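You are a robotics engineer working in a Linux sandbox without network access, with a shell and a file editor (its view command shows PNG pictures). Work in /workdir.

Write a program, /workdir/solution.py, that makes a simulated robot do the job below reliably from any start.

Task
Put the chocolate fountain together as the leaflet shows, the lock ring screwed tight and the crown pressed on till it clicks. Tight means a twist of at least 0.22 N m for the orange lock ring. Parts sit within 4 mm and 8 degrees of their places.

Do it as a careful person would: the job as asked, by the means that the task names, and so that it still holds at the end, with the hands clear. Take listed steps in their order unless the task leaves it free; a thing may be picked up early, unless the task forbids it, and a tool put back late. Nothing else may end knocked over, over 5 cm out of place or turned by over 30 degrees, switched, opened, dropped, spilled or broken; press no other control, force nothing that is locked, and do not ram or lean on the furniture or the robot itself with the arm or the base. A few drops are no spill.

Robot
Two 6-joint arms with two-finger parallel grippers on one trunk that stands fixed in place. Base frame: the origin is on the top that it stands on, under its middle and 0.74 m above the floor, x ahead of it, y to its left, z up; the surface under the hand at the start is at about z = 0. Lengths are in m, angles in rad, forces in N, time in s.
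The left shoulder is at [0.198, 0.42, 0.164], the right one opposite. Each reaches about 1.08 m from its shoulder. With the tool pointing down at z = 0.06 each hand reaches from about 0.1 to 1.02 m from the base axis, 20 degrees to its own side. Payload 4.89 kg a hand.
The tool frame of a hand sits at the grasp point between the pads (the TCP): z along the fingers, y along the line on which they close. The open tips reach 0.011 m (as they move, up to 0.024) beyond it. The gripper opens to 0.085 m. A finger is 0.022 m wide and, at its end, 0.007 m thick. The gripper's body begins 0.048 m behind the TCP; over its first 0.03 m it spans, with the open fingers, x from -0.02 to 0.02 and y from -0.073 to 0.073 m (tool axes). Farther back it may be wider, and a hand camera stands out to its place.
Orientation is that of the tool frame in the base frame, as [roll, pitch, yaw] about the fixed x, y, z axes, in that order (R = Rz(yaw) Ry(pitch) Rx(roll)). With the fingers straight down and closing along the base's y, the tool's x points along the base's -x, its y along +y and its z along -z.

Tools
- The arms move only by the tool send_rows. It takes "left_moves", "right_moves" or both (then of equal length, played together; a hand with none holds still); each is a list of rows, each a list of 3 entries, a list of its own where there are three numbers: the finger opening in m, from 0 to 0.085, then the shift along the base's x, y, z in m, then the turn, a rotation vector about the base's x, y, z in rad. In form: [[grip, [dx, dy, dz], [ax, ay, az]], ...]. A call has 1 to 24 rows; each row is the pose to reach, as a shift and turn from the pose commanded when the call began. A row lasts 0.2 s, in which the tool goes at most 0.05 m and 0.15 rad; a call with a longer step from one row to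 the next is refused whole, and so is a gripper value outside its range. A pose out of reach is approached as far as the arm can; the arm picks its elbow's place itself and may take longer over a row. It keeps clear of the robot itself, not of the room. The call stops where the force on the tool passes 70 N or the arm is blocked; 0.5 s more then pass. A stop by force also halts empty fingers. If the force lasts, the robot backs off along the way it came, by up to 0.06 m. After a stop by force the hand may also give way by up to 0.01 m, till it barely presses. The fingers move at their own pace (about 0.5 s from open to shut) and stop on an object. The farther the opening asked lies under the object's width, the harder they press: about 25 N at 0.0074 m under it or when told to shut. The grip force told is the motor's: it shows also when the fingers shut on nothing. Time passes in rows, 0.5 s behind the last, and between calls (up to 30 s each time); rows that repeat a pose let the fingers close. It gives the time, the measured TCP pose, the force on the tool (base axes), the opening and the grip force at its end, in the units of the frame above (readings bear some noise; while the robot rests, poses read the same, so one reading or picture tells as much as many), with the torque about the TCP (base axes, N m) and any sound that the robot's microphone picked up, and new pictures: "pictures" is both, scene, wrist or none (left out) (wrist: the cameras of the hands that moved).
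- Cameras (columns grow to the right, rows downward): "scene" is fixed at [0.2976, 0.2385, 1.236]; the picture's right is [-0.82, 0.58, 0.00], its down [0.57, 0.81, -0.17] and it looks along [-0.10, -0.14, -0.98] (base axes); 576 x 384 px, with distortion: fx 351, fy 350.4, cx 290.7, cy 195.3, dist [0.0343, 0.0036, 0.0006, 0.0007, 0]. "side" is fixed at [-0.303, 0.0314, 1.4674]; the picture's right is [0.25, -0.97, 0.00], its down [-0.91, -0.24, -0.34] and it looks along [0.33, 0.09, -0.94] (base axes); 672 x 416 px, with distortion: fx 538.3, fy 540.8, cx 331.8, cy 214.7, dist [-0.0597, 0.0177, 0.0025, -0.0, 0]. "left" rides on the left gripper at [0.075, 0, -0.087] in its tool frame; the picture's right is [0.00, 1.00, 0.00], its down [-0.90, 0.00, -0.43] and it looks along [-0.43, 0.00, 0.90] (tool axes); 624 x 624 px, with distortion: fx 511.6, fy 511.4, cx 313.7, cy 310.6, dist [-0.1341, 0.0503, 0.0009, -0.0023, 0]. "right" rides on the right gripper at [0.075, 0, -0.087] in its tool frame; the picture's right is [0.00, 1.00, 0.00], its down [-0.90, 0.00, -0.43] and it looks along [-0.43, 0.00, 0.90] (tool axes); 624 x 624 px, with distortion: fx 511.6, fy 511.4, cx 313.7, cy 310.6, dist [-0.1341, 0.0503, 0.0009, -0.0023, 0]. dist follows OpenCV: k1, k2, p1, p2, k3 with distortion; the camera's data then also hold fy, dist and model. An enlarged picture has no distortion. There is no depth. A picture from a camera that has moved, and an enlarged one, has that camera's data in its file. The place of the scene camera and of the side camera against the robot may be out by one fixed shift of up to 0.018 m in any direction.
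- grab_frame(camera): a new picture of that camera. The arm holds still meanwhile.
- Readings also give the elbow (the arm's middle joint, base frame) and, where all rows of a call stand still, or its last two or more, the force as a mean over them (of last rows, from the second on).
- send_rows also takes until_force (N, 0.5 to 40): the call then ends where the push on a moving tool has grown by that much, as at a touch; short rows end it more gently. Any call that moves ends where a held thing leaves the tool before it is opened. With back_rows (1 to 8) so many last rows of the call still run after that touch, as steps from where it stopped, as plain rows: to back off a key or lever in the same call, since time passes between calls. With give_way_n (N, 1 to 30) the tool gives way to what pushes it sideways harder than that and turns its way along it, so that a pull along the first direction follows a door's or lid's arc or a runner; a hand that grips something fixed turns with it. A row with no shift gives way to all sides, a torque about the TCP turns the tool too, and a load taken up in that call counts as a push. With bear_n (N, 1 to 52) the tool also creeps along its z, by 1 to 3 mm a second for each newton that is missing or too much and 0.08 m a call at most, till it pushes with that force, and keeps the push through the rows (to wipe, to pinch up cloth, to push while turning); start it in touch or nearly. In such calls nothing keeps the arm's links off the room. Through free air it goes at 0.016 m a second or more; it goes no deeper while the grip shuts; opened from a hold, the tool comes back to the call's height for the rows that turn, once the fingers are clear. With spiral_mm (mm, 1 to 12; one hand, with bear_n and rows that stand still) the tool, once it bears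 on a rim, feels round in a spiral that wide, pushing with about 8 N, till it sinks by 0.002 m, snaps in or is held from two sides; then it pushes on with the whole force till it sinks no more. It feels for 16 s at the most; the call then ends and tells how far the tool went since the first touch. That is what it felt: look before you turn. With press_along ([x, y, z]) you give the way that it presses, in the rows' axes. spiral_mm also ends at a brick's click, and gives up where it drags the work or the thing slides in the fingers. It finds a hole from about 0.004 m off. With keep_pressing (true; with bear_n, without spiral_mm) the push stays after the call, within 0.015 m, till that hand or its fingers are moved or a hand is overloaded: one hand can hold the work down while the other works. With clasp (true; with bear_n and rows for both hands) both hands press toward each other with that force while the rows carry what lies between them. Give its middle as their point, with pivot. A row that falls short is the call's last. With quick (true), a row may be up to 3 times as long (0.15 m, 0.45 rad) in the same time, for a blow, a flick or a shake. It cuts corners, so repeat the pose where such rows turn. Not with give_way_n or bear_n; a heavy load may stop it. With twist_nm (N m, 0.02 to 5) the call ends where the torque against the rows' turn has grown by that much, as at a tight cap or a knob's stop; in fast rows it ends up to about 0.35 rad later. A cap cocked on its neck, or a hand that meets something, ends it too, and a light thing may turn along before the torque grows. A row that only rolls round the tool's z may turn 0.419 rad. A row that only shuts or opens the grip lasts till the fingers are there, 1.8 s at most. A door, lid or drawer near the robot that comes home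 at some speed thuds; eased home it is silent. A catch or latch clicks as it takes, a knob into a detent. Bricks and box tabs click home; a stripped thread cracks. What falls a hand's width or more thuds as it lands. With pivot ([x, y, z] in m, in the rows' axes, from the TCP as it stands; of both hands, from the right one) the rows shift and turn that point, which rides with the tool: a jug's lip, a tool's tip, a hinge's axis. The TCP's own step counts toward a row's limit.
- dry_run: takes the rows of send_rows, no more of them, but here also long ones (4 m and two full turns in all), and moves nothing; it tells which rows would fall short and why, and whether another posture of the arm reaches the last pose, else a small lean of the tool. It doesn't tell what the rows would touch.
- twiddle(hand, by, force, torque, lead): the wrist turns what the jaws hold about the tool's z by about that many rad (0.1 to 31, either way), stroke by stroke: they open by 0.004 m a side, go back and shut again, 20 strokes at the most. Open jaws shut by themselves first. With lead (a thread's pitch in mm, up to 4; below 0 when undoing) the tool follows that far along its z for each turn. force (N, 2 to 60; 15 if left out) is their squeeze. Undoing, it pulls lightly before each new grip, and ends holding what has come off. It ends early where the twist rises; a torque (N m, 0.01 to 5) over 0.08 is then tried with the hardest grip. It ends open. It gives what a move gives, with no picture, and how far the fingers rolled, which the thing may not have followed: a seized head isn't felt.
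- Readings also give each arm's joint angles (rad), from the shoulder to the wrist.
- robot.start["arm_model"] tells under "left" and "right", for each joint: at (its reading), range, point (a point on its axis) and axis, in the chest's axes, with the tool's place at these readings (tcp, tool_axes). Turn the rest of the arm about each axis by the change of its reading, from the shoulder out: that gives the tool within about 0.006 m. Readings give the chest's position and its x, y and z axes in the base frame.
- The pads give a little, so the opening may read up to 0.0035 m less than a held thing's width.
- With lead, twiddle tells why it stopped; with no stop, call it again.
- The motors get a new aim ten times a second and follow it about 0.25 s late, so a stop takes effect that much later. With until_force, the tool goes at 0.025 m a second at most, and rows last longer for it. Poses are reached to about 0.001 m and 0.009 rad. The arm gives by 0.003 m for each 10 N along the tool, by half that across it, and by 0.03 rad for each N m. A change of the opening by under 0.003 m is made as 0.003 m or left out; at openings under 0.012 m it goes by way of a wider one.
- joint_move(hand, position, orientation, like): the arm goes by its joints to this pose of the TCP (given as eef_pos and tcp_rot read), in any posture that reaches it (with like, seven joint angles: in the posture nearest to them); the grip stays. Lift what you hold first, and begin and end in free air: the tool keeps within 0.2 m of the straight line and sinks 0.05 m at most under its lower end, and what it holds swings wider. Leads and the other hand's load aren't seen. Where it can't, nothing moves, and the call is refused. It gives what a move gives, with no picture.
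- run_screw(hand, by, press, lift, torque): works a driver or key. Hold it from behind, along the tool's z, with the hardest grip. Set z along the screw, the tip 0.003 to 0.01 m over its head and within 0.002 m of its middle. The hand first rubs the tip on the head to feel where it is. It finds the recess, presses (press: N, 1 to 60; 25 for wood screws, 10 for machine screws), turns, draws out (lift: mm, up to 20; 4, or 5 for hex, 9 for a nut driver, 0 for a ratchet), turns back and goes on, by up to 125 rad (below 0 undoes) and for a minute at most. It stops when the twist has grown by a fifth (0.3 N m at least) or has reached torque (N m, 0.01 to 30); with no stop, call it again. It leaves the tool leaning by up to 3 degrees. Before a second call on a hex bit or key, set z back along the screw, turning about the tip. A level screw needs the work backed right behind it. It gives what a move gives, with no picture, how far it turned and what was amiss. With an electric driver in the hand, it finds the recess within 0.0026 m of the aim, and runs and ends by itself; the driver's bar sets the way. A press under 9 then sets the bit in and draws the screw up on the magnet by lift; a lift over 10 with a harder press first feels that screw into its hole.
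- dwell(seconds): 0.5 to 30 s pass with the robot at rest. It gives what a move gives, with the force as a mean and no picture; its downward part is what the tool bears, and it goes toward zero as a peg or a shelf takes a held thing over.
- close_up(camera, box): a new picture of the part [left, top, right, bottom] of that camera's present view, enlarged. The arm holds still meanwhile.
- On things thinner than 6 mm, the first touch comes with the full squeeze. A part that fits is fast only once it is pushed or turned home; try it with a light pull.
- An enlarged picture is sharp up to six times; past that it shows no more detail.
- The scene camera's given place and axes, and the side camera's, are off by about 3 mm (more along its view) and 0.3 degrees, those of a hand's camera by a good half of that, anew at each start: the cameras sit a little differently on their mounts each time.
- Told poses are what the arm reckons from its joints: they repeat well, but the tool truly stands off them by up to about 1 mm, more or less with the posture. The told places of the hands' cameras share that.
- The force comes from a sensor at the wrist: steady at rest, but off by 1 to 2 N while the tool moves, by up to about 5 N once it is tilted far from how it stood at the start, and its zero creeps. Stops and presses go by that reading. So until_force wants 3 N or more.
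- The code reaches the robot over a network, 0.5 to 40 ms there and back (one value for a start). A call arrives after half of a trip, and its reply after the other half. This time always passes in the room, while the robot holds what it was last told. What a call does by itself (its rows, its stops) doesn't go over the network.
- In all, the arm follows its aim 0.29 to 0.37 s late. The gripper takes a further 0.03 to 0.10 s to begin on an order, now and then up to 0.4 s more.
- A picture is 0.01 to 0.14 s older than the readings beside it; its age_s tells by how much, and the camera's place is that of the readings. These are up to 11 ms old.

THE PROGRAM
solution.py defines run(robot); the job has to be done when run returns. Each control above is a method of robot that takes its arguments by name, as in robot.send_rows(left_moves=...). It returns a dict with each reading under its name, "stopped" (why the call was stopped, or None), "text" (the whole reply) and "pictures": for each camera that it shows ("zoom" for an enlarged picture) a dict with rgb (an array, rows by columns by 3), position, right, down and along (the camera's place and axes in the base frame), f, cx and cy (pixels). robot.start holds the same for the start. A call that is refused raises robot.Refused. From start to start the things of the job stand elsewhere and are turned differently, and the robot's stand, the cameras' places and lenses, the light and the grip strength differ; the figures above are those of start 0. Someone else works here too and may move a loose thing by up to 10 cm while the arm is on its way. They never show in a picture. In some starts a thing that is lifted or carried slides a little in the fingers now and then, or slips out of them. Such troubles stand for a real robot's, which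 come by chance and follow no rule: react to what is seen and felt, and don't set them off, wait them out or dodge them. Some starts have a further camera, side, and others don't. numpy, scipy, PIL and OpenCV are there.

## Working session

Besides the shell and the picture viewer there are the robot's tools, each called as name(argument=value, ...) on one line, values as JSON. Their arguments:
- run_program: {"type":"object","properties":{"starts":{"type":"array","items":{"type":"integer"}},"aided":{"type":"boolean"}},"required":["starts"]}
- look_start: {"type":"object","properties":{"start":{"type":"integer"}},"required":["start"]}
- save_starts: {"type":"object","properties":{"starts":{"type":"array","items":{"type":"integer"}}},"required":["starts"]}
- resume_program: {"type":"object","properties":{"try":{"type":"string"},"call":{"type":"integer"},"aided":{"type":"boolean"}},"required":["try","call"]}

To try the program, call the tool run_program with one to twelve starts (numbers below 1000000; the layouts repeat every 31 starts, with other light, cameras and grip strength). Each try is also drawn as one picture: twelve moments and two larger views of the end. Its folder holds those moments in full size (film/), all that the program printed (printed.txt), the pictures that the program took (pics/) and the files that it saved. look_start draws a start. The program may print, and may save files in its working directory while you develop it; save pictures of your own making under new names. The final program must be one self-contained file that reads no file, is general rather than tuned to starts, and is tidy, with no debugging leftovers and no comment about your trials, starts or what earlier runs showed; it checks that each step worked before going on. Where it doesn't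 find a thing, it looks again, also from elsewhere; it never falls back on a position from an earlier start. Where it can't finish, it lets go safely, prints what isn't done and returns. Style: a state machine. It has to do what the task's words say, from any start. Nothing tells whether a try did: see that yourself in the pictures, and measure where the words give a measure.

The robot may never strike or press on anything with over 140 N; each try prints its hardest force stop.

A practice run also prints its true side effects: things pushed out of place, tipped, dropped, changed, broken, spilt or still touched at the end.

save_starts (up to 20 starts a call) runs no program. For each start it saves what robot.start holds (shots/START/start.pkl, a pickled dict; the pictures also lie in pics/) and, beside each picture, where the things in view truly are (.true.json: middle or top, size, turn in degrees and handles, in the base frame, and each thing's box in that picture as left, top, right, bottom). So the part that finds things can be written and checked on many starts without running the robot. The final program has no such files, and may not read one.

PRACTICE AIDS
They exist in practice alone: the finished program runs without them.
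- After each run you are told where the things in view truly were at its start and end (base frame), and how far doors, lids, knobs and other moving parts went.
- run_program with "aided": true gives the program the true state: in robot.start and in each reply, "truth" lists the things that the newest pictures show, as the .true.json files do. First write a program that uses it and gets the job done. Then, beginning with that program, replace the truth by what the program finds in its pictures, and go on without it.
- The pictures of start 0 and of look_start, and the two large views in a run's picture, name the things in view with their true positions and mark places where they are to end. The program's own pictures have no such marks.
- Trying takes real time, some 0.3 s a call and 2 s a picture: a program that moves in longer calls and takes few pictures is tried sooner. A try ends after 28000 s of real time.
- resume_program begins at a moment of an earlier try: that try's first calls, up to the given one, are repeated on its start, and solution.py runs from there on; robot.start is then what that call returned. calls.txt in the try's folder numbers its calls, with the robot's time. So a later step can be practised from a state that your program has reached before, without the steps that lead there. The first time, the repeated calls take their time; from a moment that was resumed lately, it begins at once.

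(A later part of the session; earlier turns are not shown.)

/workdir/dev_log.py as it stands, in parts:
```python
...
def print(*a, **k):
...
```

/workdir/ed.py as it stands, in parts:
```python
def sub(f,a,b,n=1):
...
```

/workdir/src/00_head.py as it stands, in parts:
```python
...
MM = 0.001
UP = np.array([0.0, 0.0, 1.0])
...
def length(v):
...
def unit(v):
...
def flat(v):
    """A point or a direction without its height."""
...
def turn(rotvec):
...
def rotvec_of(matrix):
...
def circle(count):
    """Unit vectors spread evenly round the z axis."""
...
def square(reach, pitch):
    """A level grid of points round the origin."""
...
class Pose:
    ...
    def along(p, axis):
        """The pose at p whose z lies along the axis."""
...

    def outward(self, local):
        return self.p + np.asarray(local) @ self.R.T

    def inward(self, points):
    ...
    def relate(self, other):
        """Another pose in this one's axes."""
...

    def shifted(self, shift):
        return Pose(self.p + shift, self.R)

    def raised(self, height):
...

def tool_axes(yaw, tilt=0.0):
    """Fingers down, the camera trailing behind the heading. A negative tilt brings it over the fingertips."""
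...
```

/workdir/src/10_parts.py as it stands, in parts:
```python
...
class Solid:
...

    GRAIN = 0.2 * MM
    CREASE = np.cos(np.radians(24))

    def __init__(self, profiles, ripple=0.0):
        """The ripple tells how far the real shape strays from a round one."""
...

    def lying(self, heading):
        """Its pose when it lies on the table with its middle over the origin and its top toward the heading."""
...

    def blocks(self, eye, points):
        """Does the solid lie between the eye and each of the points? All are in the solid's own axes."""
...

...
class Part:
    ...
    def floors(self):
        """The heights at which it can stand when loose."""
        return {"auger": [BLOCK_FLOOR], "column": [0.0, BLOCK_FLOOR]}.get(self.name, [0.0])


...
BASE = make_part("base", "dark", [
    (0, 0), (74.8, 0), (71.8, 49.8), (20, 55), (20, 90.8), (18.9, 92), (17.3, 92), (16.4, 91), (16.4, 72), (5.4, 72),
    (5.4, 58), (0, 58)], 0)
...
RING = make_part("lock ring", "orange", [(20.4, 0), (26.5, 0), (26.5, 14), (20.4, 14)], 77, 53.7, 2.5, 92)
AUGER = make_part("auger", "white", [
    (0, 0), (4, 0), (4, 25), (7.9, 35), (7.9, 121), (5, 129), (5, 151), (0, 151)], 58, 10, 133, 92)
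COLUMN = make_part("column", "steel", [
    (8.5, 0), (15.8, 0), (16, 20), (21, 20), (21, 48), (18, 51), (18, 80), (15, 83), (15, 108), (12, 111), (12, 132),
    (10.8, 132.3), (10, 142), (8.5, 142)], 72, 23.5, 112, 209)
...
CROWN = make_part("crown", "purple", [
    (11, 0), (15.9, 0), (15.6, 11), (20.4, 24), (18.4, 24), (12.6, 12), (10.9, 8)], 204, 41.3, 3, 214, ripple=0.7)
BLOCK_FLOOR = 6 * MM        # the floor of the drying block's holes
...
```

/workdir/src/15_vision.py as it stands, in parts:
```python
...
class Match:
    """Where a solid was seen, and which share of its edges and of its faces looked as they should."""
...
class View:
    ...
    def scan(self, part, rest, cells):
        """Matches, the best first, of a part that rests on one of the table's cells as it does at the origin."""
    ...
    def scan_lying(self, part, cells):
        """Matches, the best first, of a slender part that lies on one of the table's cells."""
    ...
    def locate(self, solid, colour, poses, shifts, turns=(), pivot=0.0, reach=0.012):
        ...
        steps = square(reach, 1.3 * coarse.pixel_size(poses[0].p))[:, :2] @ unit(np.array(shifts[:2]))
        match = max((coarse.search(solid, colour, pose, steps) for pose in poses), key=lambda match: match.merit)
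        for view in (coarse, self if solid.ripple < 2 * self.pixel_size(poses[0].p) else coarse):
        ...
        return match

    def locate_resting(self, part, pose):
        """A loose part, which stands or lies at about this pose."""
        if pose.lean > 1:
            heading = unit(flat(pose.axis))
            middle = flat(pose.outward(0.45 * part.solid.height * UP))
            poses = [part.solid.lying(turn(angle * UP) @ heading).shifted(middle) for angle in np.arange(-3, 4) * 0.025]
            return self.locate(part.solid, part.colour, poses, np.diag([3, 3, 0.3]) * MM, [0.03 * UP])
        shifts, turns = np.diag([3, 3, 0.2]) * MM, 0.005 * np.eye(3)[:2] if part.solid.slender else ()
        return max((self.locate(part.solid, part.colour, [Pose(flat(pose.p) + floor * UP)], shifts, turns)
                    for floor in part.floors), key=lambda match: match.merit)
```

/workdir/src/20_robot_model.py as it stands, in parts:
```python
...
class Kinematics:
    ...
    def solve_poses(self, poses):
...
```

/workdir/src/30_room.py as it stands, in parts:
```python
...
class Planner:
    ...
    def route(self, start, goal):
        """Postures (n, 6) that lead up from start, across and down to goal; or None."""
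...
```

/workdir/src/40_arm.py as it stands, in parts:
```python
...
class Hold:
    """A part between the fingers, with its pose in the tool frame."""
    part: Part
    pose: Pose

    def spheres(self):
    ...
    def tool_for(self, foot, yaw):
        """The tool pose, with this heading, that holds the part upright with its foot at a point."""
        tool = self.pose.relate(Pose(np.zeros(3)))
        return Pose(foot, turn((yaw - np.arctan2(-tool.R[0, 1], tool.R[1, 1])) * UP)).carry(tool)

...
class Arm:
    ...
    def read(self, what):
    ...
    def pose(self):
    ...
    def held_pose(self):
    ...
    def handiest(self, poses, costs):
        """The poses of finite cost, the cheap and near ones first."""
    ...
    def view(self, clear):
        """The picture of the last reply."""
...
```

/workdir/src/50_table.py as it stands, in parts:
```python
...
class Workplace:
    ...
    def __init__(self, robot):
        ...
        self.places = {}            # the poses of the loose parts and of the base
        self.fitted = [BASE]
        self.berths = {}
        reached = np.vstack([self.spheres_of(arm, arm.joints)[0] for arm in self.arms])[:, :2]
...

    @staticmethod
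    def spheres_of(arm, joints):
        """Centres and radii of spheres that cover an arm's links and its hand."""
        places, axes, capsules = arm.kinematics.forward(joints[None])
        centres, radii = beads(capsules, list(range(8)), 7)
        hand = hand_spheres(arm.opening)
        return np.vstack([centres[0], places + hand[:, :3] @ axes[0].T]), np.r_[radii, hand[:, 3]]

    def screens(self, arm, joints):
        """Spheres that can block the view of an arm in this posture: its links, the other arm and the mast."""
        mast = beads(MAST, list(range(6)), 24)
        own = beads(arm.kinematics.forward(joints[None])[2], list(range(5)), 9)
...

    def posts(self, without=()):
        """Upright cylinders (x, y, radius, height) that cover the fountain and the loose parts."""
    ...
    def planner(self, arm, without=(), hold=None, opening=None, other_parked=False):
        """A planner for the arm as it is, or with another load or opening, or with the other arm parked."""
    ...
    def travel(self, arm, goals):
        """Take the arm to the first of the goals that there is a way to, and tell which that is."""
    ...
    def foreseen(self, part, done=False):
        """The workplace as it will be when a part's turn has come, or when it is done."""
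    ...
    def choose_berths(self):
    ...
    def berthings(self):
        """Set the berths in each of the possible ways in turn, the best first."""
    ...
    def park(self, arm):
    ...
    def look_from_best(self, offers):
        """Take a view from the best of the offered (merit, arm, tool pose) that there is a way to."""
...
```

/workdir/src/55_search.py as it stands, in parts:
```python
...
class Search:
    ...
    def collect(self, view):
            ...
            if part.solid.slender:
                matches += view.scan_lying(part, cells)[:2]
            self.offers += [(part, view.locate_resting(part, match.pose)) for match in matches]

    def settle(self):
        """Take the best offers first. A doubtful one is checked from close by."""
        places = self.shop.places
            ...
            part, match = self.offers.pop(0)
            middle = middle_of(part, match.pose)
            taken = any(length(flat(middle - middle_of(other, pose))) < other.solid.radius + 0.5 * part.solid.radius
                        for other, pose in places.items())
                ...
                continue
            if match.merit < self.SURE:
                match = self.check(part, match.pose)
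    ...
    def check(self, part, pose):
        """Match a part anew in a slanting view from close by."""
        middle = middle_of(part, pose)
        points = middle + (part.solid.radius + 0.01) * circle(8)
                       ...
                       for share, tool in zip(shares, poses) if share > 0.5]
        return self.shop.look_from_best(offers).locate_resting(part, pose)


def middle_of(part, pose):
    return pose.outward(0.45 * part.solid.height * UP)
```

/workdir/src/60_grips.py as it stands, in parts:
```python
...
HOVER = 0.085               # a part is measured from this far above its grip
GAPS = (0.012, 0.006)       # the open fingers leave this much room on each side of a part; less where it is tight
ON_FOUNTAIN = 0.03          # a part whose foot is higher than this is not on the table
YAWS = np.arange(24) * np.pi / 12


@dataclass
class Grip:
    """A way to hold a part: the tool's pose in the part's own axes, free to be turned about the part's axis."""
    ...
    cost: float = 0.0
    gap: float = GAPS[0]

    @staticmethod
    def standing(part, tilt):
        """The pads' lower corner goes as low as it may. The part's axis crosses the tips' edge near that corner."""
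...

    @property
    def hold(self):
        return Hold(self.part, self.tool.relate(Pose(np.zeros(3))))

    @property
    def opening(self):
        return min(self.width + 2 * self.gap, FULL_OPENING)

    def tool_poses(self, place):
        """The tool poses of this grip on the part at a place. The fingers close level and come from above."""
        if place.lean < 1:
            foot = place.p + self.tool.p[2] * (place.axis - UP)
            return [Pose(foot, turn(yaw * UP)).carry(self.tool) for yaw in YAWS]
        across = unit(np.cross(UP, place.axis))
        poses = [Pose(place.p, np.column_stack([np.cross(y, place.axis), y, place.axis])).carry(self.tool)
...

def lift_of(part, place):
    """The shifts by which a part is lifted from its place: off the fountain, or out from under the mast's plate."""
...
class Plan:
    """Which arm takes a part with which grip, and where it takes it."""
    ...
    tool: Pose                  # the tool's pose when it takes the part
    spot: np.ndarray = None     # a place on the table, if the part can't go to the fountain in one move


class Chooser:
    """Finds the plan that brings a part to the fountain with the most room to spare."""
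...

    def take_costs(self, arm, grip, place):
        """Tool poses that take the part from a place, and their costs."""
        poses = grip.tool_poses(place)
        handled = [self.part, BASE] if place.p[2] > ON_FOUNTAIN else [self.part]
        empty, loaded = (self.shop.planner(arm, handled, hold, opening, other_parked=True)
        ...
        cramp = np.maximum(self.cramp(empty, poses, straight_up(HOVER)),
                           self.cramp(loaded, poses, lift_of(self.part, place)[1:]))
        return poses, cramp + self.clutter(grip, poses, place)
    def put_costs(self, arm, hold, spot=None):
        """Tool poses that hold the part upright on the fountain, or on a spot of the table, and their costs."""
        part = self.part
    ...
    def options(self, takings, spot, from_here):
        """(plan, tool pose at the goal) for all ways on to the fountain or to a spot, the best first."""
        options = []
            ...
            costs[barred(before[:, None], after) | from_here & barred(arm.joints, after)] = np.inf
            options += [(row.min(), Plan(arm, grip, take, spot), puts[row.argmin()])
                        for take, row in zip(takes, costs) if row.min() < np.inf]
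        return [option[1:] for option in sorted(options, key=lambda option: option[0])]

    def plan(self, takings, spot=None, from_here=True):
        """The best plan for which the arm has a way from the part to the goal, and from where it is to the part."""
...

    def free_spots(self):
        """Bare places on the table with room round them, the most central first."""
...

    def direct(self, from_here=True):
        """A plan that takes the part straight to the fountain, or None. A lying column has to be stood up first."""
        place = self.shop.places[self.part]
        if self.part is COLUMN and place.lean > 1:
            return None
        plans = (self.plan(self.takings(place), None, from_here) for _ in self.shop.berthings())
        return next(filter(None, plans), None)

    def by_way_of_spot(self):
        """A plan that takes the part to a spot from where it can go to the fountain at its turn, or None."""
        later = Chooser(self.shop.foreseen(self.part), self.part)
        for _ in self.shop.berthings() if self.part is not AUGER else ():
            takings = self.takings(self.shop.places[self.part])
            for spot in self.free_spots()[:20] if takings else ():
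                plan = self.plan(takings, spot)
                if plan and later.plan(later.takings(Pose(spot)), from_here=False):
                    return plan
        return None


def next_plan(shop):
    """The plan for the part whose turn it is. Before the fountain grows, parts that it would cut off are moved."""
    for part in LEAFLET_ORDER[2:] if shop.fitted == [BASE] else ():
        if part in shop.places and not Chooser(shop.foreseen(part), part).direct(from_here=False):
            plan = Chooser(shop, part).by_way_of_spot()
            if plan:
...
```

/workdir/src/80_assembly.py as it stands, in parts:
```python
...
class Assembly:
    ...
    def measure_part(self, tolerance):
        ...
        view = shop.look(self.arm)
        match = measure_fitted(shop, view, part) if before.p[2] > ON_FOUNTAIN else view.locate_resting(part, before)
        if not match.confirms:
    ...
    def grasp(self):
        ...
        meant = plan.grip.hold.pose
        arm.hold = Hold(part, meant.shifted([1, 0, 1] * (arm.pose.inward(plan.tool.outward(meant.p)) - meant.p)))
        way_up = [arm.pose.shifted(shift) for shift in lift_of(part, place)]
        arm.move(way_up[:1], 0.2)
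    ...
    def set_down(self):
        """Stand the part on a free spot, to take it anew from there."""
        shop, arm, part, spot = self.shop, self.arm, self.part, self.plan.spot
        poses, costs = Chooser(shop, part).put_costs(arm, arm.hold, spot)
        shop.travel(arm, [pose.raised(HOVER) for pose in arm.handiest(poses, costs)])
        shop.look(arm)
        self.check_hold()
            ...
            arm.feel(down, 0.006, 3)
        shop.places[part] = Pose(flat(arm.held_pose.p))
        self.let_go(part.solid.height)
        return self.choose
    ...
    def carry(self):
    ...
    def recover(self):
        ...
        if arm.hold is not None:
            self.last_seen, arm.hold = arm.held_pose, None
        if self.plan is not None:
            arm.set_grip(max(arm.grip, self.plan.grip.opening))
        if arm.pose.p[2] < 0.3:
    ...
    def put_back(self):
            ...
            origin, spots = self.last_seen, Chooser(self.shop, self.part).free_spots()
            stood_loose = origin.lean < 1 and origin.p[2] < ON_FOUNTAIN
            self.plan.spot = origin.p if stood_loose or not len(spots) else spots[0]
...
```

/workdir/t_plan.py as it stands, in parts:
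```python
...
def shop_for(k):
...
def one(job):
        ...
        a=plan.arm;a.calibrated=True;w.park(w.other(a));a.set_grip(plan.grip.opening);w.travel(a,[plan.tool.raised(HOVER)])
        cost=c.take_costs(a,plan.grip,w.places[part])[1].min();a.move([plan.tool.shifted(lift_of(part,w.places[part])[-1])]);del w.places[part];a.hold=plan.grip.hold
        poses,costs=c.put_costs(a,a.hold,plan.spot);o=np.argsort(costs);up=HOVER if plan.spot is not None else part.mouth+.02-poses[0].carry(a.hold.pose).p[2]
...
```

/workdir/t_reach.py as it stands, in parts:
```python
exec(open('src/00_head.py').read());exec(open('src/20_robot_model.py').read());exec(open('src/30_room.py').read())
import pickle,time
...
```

```bash
cd /workdir; cp -r src snap/src6; python - <<'E'
from ed import sub
# ---- parts
s=open('src/10_parts.py').read()
a=s.index('    def lying(self, heading):');b=s.index('    def blocks(')
s=s[:a]+'''    def middle(self, pose):
        """Where its centre of mass is, roughly."""
        return pose.outward(self.MIDDLE * self.height * UP)

    def _middle_height(self, dip):
        return ((self.corners - [0, self.MIDDLE * self.height]) @ [np.cos(dip), np.sin(dip)]).max()

    @cached_property
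    def dip(self):
        """How steeply its axis runs down toward its top when it lies on its side."""
        return min(np.radians(np.arange(-15, 15, 0.1)), key=self._middle_height)

    def tipped(self, heading, dip):
        """Its pose on the table with its middle over the origin, and its axis dipping toward the heading."""
        axis = np.cos(dip) * heading - np.sin(dip) * UP
        return Pose.along(self._middle_height(dip) * UP - self.MIDDLE * self.height * axis, axis)

    def lying(self, heading):
        return self.tipped(heading, self.dip)

    @property
    def upside_down(self):
        return Pose(self.height * UP, turn([0, np.pi, 0]))

'''+s[b:]
s=s.replace('''    CREASE = np.cos(np.radians(24))
''','''    CREASE = np.cos(np.radians(24))
    MIDDLE = 0.45
''')
s=s.replace('''        return {"auger": [BLOCK_FLOOR], "column": [0.0, BLOCK_FLOOR]}.get(self.name, [0.0])
''','''        return {AUGER: [BLOCK_FLOOR], COLUMN: [0.0, BLOCK_FLOOR]}.get(self, [0.0])

    @property
    def tumbles(self):
        """The poses at the origin in which a small part can come to rest after a fall, other than upright."""
        poses = [self.solid.lying(heading) for heading in circle(16)]
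        return {RING: poses[:8], CROWN: poses + [self.solid.upside_down]}.get(self, [])
''')
open('src/10_parts.py','w').write(s)
sub('src/00_head.py','''    def outward(self, local):''','''    @property
    def stands(self):
        return self.lean < 0.7

    @property
    def lies(self):
        return 0.7 <= self.lean < 2.6

    def outward(self, local):''')
# ---- vision
s=open('src/15_vision.py').read()
a=s.index('    def locate_resting(')
s=s[:a]+'''    def locate_resting(self, part, pose):
        """A loose part that rests in about this pose. A slender one may lean in its hole, or be propped up."""
        solid, spot = part.solid, flat(part.solid.middle(pose))
        sliding, middle = np.diag([3, 3, 0.2]) * MM, solid.MIDDLE * solid.height

        def locate(poses, *freedom):
            return self.locate(solid, part.colour, poses, *freedom, pivot=middle)

        if pose.lies:
            step = min(4 * MM / solid.height, 0.1)
            headings = [turn(angle * UP) @ unit(flat(pose.axis)) for angle in np.arange(-3, 4) * step]
            plain = locate([solid.lying(way).shifted(spot) for way in headings], sliding, [step * UP])
        elif pose.stands:
            plain = max((locate([Pose(spot + floor * UP)], sliding) for floor in part.floors), key=Match.rank)
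        else:
            plain = locate([solid.upside_down.shifted(spot)], sliding)
        if not solid.slender or plain.pose.stands and plain.pose.p[2] < BLOCK_FLOOR / 2:
            return plain
        if pose.lies:
            heading = unit(flat(plain.pose.axis))
            poses = [solid.tipped(way, dip).shifted(spot) for way in headings[1::2] for dip in np.arange(-7, 8) * 0.06]
            askew = locate(poses, 3 * MM * np.eye(3), [step * UP, 0.04 * np.cross(UP, heading)])
        else:
            axes = [unit(UP + slope) for slope in square(0.105, 0.03) if length(slope) < 0.11]
            poses = [Pose.along(spot + (BLOCK_FLOOR + middle) * UP - middle * axis, axis) for axis in axes]
            askew = locate(poses, sliding, 0.02 * np.eye(3)[:2])
        return askew if askew.edges > plain.edges + 0.05 else plain
'''
s=s.replace('key=Match.rank','key=lambda match: match.merit')
s=s.replace('''        return max((coarse''','''        return max((coarse''')
open('src/15_vision.py','w').write(s)
# ---- search
s=open('src/55_search.py').read()
s=s[:s.index('\n\ndef middle_of')]+'\n'
s=s.rstrip('\n')+'\n'
s=s.replace('middle_of(part, match.pose)','part.solid.middle(match.pose)').replace('middle_of(other, pose)','other.solid.middle(pose)').replace('middle_of(part, pose)','part.solid.middle(pose)')
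s=s.replace('''                matches += view.scan_lying(part, cells)[:2]
''','''                matches += view.scan_lying(part, cells)[:2]
            if part in self.shop.fallen:
                tumbled = [match for rest in part.tumbles for match in view.scan(part, rest, cells)]
                matches += sorted(tumbled, key=lambda match: -match.merit)[:4]
''')
s=s.replace('''            if match.merit < self.SURE:''','''            if match.merit < self.SURE or part in self.shop.fallen:''')
s=s.replace('''        return self.shop.look_from_best(offers).locate_resting(part, pose)''','''        view = self.shop.look_from_best(offers)
        others = [Pose(np.zeros(3))] + part.tumbles if part.tumbles and part in self.shop.fallen else []
        matches = [view.locate_resting(part, guess) for guess in [pose] + [rest.shifted(flat(middle)) for rest in others]]
        return max(matches, key=lambda match: match.merit)''')
open('src/55_search.py','w').write(s)
sub('src/50_table.py','''        self.fitted = [BASE]
''','''        self.fallen = set()         # parts that have slipped out of the fingers
        self.fitted = [BASE]
''')
sub('src/50_table.py','''    def posts(self, without=()):''','''    def on_fountain(self, pose):
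        return length(flat(pose.p - self.places[BASE].p)) < 0.02

    def posts(self, without=()):''')
# ---- hold
sub('src/40_arm.py','''    """A part between the fingers, with its pose in the tool frame."""
    part: Part
    pose: Pose
''','''    """A part between the fingers."""
    part: Part
    pose: Pose                  # its pose in the tool frame
    rest: Pose                  # the pose in which it is to be put down, were that at the origin
''')
sub('src/40_arm.py','''        """The tool pose, with this heading, that holds the part upright with its foot at a point."""
        tool = self.pose.relate(Pose(np.zeros(3)))
''','''        """The tool pose, with this heading, that holds the part as it would rest on a point."""
        tool = self.rest.carry(self.pose.inverse)
''')
sub('src/00_head.py','''    def shifted(self, shift):''','''    @property
    def inverse(self):
        return Pose(-self.p @ self.R, self.R.T)

    def shifted(self, shift):''')
sub('src/00_head.py','''def tool_axes(''','''ORIGIN = Pose(np.zeros(3))


def tool_axes(''')
s=open('src/55_search.py').read().replace('[Pose(np.zeros(3))]','[ORIGIN]');open('src/55_search.py','w').write(s)
# ---- grips
s=open('src/60_grips.py').read()
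s=s.replace('''ON_FOUNTAIN = 0.03          # a part whose foot is higher than this is not on the table
''','')
s=s.replace('''    gap: float = GAPS[0]
''','''    gap: float = GAPS[0]
    rest: Pose = ORIGIN         # how the part is put down
''')
s=s.replace('''    @property
    def hold(self):
        return Hold(self.part, self.tool.relate(Pose(np.zeros(3))))''','''    @staticmethod
    def overturned(tilt):
        """The pads take an upside-down crown by its collar, to lay it on its side."""
        collar = Grip.standing(replace(CROWN, grip_width=0.0316, grip_low=0.0135), tilt)
        tool = CROWN.solid.upside_down.relate(collar.tool)
        rest = min((CROWN.solid.lying(side * np.eye(3)[0]) for side in (-1, 1)), key=lambda lying: lying.carry(tool).axis[2])
        return Grip(CROWN, tool, collar.width, (tilt + 0.9) ** 2, rest=rest)

    @property
    def hold(self):
        return Hold(self.part, self.tool.inverse, self.rest)''')
s=s.replace('''        if place.lean < 1:
            foot = place.p + self.tool.p[2] * (place.axis - UP)
            return [Pose(foot, turn(yaw * UP)).carry(self.tool) for yaw in YAWS]
''','''        if not place.lies:
            return [Pose(place.p, turn(yaw * place.axis) @ place.R).carry(self.tool) for yaw in YAWS]
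''')
s=s.replace('''    if place.lean < 1:
        return [Grip.standing(part, tilt) for tilt in np.radians([-42, -37, -28, -18, -9, 0, 9, 20, 30, 38])]
''','''    if place.stands:
        return [Grip.standing(part, tilt) for tilt in np.radians([-42, -37, -28, -18, -9, 0, 9, 20, 30, 38])]
    if not place.lies:
        return [Grip.overturned(tilt) for tilt in np.radians([-60, -55, 42, 47])]
    if not part.solid.slender:
        return [Grip.standing(part, tilt) for tilt in np.radians([-52, -45, 38, 45])]
''')
a=s.index('def lift_of');b=s.index('@dataclass\nclass Plan')
s=s[:a]+s[b:]
s=s.replace('''    spot: np.ndarray = None     # a place on the table, if the part can't go to the fountain in one move
''','''    put: Pose                   # and when it puts it down
    spot: np.ndarray = None     # a place on the table, if the part can't go to the fountain in one move
''')
s=s.replace('''    def take_costs(self''','''    def lift(self, place):
        """The shifts that lift the part from its place: out of a hole, off the fountain, or from under the mast."""
        part = self.part
        height = max(HOVER, part.mouth + 0.02 - place.p[2]) if self.shop.on_fountain(place) else HOVER
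        first = 0.035 * (place.axis if place.stands else UP)
        away = flat(place.p) - [min(place.p[0], 0.05), 0, 0]
        aside = flat(first) + unit(away) * max(part.solid.radius + 0.055 - length(away), 0.0)
        return [first, 0.04 * UP + aside, height * UP + aside]

    def take_costs(self''')
s=s.replace('if place.p[2] > ON_FOUNTAIN else [self.part]','if self.shop.on_fountain(place) else [self.part]')
s=s.replace('lift_of(self.part, place)[1:]','self.lift(place)[1:]')
s=s.replace('"""Tool poses that hold the part upright on the fountain, or on a spot of the table, and their costs."""','"""Tool poses that put the part on the fountain, or on a spot of the table, and their costs."""')
s=s.replace('''        """(plan, tool pose at the goal) for all ways on to the fountain or to a spot, the best first."""''','''        """Plans for all ways on to the fountain or to a spot, the best first."""''')
s=s.replace('''(row.min(), Plan(arm, grip, take, spot), puts[row.argmin()])''','''(row.min(), Plan(arm, grip, take, puts[row.argmin()], spot))''')
s=s.replace('return [option[1:] for option in sorted(options, key=lambda option: option[0])]','return [plan for _, plan in sorted(options, key=lambda option: option[0])]')
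a=s.index('    def plan(self, takings');b=s.index('    def free_spots')
s=s[:a]+'''    def plans(self, takings, spot=None, from_here=True):
        """Good plans for which the arm has a way from the part to the goal, and from where it is to the part."""
        options = self.options(takings, spot, from_here)
        for plan in options[:4] + options[4::max(len(options) // 8, 1)]:
            arm, grip = plan.arm, plan.grip
            rise = HOVER if spot is not None else self.part.mouth + 0.02 - plan.put.carry(grip.hold.pose).p[2]
            lift = self.lift(plan.tool.carry(grip.hold.pose))[-1]
            over_part, lifted, over_goal = arm.kinematics.solve_poses(
                [plan.tool.raised(HOVER), plan.tool.shifted(lift), plan.put.raised(rise)])
            there = self.shop.planner(arm, opening=grip.opening, other_parked=True)
            onward = self.shop.planner(arm, [self.part], grip.hold, grip.width, other_parked=True)
            if onward.route(lifted, over_goal) is not None and (
                    not from_here or there.route(arm.joints, over_part) is not None):
                yield plan

'''+s[b:]
a=s.index('    def direct(self');b=s.index('def next_plan')
s=s[:a]+'''    def direct(self, from_here=True):
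        """A plan that takes the part straight to the fountain, or None. All but the auger have to stand for that."""
        place = self.shop.places[self.part]
        for _ in self.shop.berthings() if place.stands or self.part is AUGER else ():
            for plan in self.plans(self.takings(place), None, from_here):
                return plan
        return None

    def goes_on_from(self, place):
        """Can the part be brought to the fountain from a place, or at least be stood up if it lies there?"""
        return any(self.plans(self.takings(place), None if place.stands else flat(place.p), from_here=False))

    def by_way_of_spot(self):
        """A plan that takes the part to a spot from where it can go on at its turn, or None."""
        later = Chooser(self.shop.foreseen(self.part), self.part)
        for _ in self.shop.berthings() if self.part is not AUGER else ():
            takings = self.takings(self.shop.places[self.part])
            for spot in self.free_spots()[:20] if takings else ():
                for plan in islice(self.plans(takings, spot), 1):
                    if later.goes_on_from(plan.put.carry(plan.grip.hold.pose)):
                        return plan
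        return None


'''+s[b:]
open('src/60_grips.py','w').write(s)
sub('src/00_head.py','''@dataclass
class Pose:''','''@dataclass(frozen=True, eq=False)
class Pose:''')
# ---- assembly
f='src/80_assembly.py'
sub(f,'if before.p[2] > ON_FOUNTAIN else','if shop.on_fountain(before) else')
sub(f,'''        arm.hold = Hold(part, meant.shifted([1, 0, 1] * (arm.pose.inward(plan.tool.outward(meant.p)) - meant.p)))
''','''        missed = arm.pose.inward(plan.tool.outward(meant.p)) - meant.p
        arm.hold = replace(plan.grip.hold, pose=meant.shifted([1, 0, 1] * missed))
''')
sub(f,'for shift in lift_of(part, place)]','for shift in Chooser(shop, part).lift(place)]')
sub(f,'''        """Stand the part on a free spot, to take it anew from there."""''','''        """Put the part on a free spot, to take it anew from there."""''')
sub(f,'''        shop.travel(arm, [pose.raised(HOVER) for pose in arm.handiest(poses, costs)])
''','''        planned = np.array([length(rotvec_of(pose.R @ self.plan.put.R.T)) < 0.13 for pose in poses])
        shop.travel(arm, [pose.raised(HOVER) for pose in arm.handiest(poses, costs - 2 * planned)])
''')
sub(f,'''        shop.places[part] = Pose(flat(arm.held_pose.p))
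''','''        shop.places[part] = Pose(flat(arm.held_pose.p)) if arm.held_pose.stands else arm.held_pose
''')
sub(f,'''            self.last_seen, arm.hold = arm.held_pose, None
''','''            self.last_seen, arm.hold = arm.held_pose, None
            shop.fallen.add(part)
''')
sub(f,'origin.lean < 1 and origin.p[2] < ON_FOUNTAIN','origin.stands and not self.shop.on_fountain(origin)')
s=open('t_plan.py').read().replace('lift_of(part,w.places[part])','c.lift(w.places[part])');open('t_plan.py','w').write(s)
E
grep -n "lean [<>] 1\|ON_FOUNTAIN\|0\.45 \*\|Pose(np.zeros" src/*.py; cat > t_c.py <<'E'
from t_plan import *
def tilt(R): 
    z=R[:,2];y=R[:,1];h=np.cross(y,UP);return np.degrees(np.arctan2(z@h,-z[2])).round()
for k in map(int,sys.argv[1:]):
  for part,rest in ((CROWN,CROWN.solid.upside_down),(CROWN,CROWN.tumbles[k%16]),(RING,RING.tumbles[k%8]),(AUGER,AUGER.solid.lying(circle(7)[k%7]))):
    w=shop_for(k)
    for a in w.arms+w.arms[:1]: w.choose_berths();w.park(a)
    w=w.foreseen(part);w.places[part]=rest.shifted(flat(w.places[part].p)-[.1*(part is AUGER),0,0]);line=f'{k} {part.name}';t0=time.time()
    for step in range(5):
        try: plan=next_plan(w)
        except Setback: line+=' NONE';break
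        line+=f' | {plan.arm.name[0]} {tilt(plan.tool.R)}>{tilt(plan.put.R)} {plan.spot if plan.spot is None else plan.spot[:2].round(2)}'
        if plan.spot is None: break
        w.places[part]=plan.put.carry(plan.grip.hold.pose)
    print(line,f'{time.time()-t0:.0f}s',flush=True)
E
export OMP_NUM_THREADS=1; timeout 500 python t_c.py 0 1 2 3 4 5 6 7 & timeout 500 python t_c.py 8 9 10 11 12 13 14 15; wait
```

```text
src/00_head.py:122:ORIGIN = Pose(np.zeros(3))
0 crown | l -60.0>41.0 [0.35 0.  ] | r 34.0>-45.0 [0.35 0.05] | l -9.0>-9.0 None 4s
8 crown | l -60.0>41.0 [0.3 0. ] | r 34.0>-45.0 [0.35 0.05] | r -9.0>-9.0 None 5s
0 crown | l 34.0>-45.0 [0.35 0.05] | l -9.0>-9.0 None 3s
8 crown | r 34.0>-45.0 [0.35 0.05] | r -9.0>-9.0 None 3s
8 lock ring | l -52.0>38.0 [0.3 0.1] | l -9.0>-9.0 None 3s
0 lock ring | l 45.0>-45.0 [0.35 0.05] | l -0.0>0.0 None 4s
0 auger | l 10.0>-80.0 None 1s
8 auger NONE 2s
1 crown | l 42.0>-59.0 [0.4 0. ] | r 34.0>-45.0 [0.4 0. ] | r -0.0>0.0 None 4s
9 crown | l -60.0>41.0 [ 0.35 -0.05] | l 34.0>-45.0 [ 0.35 -0.05] | l -9.0>-9.0 None 4s
1 crown NONE 1s
9 crown NONE 1s
9 lock ring NONE 1s
1 lock ring | l 45.0>-45.0 [0.4  0.05] | r -9.0>-9.0 None 3s
9 auger NONE 2s
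1 auger | r -45.0>45.0 None 1s
10 crown | r -60.0>41.0 [0.35 0.05] | r 34.0>-45.0 [0.35 0.05] | r -9.0>-9.0 None 4s
2 crown | l -60.0>41.0 [0.45 0.  ] | r 34.0>-45.0 [0.45 0.  ] | r -9.0>-9.0 None 4s
10 crown | r 34.0>-45.0 [0.35 0.05] | r -9.0>-9.0 None 3s
2 crown | l -41.0>38.0 [0.45 0.  ] | r -9.0>-9.0 None 3s
10 lock ring NONE 1s
10 auger NONE 2s
2 lock ring | l 45.0>-45.0 [0.45 0.  ] | r -9.0>-9.0 None 3s
2 auger NONE 2s
11 crown | l -60.0>41.0 [0.25 0.15] | l 34.0>-45.0 [0.3  0.15] | r -18.0>-18.0 None 6s
3 crown | r -60.0>41.0 [0.35 0.15] | l 27.0>-52.0 [0.35 0.15] | r -9.0>-9.0 None 4s
11 crown | l -41.0>38.0 [0.3  0.15] | r -18.0>-18.0 None 3s
11 lock ring NONE 1s
3 crown | r 34.0>-45.0 [0.35 0.15] | r -9.0>-9.0 None 3s
11 auger NONE 2s
3 lock ring | l 45.0>-45.0 [0.35 0.15] | l -9.0>-9.0 None 3s
3 auger NONE 2s
12 crown | l -60.0>41.0 [0.5  0.05] | l 34.0>-45.0 [0.45 0.15] | r -9.0>-9.0 None 5s
12 crown | l 34.0>-45.0 [0.45 0.15] | r -9.0>-9.0 None 3s
12 lock ring NONE 1s
4 crown | l -60.0>41.0 [ 0.4 -0.1] | r 34.0>-45.0 [ 0.45 -0.05] | r -9.0>-9.0 None 5s
12 auger | r -38.0>52.0 None 1s
4 crown | l -41.0>38.0 [ 0.45 -0.05] | r -9.0>-9.0 None 3s
4 lock ring NONE 1s
13 crown | l -60.0>41.0 [ 0.35 -0.05] | r 34.0>-45.0 [ 0.35 -0.05] | l -9.0>-9.0 None 4s
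4 auger NONE 2s
13 crown | l 34.0>-45.0 [ 0.35 -0.05] | l -9.0>-9.0 None 4s
13 lock ring NONE 1s
13 auger | l -30.0>60.0 None 1s
5 crown | l -60.0>41.0 [0.4 0. ] | r 34.0>-45.0 [0.4  0.05] | r -9.0>-9.0 None 7s
14 crown | l -60.0>41.0 [0.35 0.  ] | r 34.0>-45.0 [0.35 0.05] | r -9.0>-9.0 None 5s
5 crown | l 34.0>-45.0 [0.4  0.05] | r -9.0>-9.0 None 4s
14 crown | l 34.0>-45.0 [0.35 0.05] | r -9.0>-9.0 None 3s
5 lock ring | l 38.0>-52.0 [0.35 0.05] | l -9.0>-9.0 None 4s
14 lock ring NONE 1s
14 auger | l 20.0>-70.0 None 1s
5 auger NONE 2s
15 crown | l -60.0>41.0 [0.45 0.05] | r 34.0>-45.0 [0.45 0.05] | r -9.0>-9.0 None 5s
6 crown | l -60.0>41.0 [0.35 0.  ] | r 34.0>-45.0 [0.35 0.  ] | r -9.0>-9.0 None 5s
15 crown | r 34.0>-45.0 [0.45 0.05] | r -9.0>-9.0 None 4s
6 crown | l 34.0>-45.0 [0.35 0.  ] | r -9.0>-9.0 None 3s
15 lock ring NONE 1s
6 lock ring NONE 1s
6 auger | l 10.0>-80.0 None 0s
15 auger NONE 3s
7 crown | l -60.0>41.0 [0.45 0.05] | l 34.0>-45.0 [0.4 0.1] | r -9.0>-9.0 None 5s
7 crown | r 27.0>-52.0 [0.4 0.1] | r -9.0>-9.0 None 4s
7 lock ring NONE 1s
7 auger | l 10.0>-80.0 None 1s
```

```bash
cd /workdir; ls; wc -l src/*.py; cat build.sh
```

```text
__pycache__
allT.pkl
build.sh
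data
det.pkl
dev.py
dev_drop.py
dev_flag.py
dev_log.py
dev_noise.py
dev_probe.py
dev_survey.py
dev_views.py
ed.py
edges.py
ex1.py
ex2.py
ex3.py
ex4.py
ex5.py
ex6.py
fake.py
kin0.py
lay0.png
lay1.png
layouts.py
lg.sh
m.png
m2.png
meas.py
mont.py
pics
plan_m.txt
pr.sh
runs
shots
show.py
show_truth.py
snap
solution.py
src
start0
stats.py
t_aug.py
t_bundle.py
t_c.py
t_det.py
t_detplot.py
t_fake.py
t_fit.py
t_hold.py
t_house.py
t_lean.py
t_m2.py
t_mast.py
t_plan.py
t_prof.py
t_reach.py
xlib.py
   127 src/00_head.py
   180 src/10_parts.py
   258 src/15_vision.py
   141 src/20_robot_model.py
   148 src/30_room.py
   185 src/40_arm.py
   222 src/50_table.py
    81 src/55_search.py
   228 src/60_grips.py
   112 src/70_measure.py
   348 src/80_assembly.py
  2030 total
#!/bin/bash
# build.sh [extra files...] : src/*.py + extras -> solution.py
cd /workdir; cat src/*.py "$@" > solution.py; python3 -m pyflakes solution.py 2>/dev/null; python3 -c "import ast;ast.parse(open('solution.py').read())"; wc -l solution.py
```

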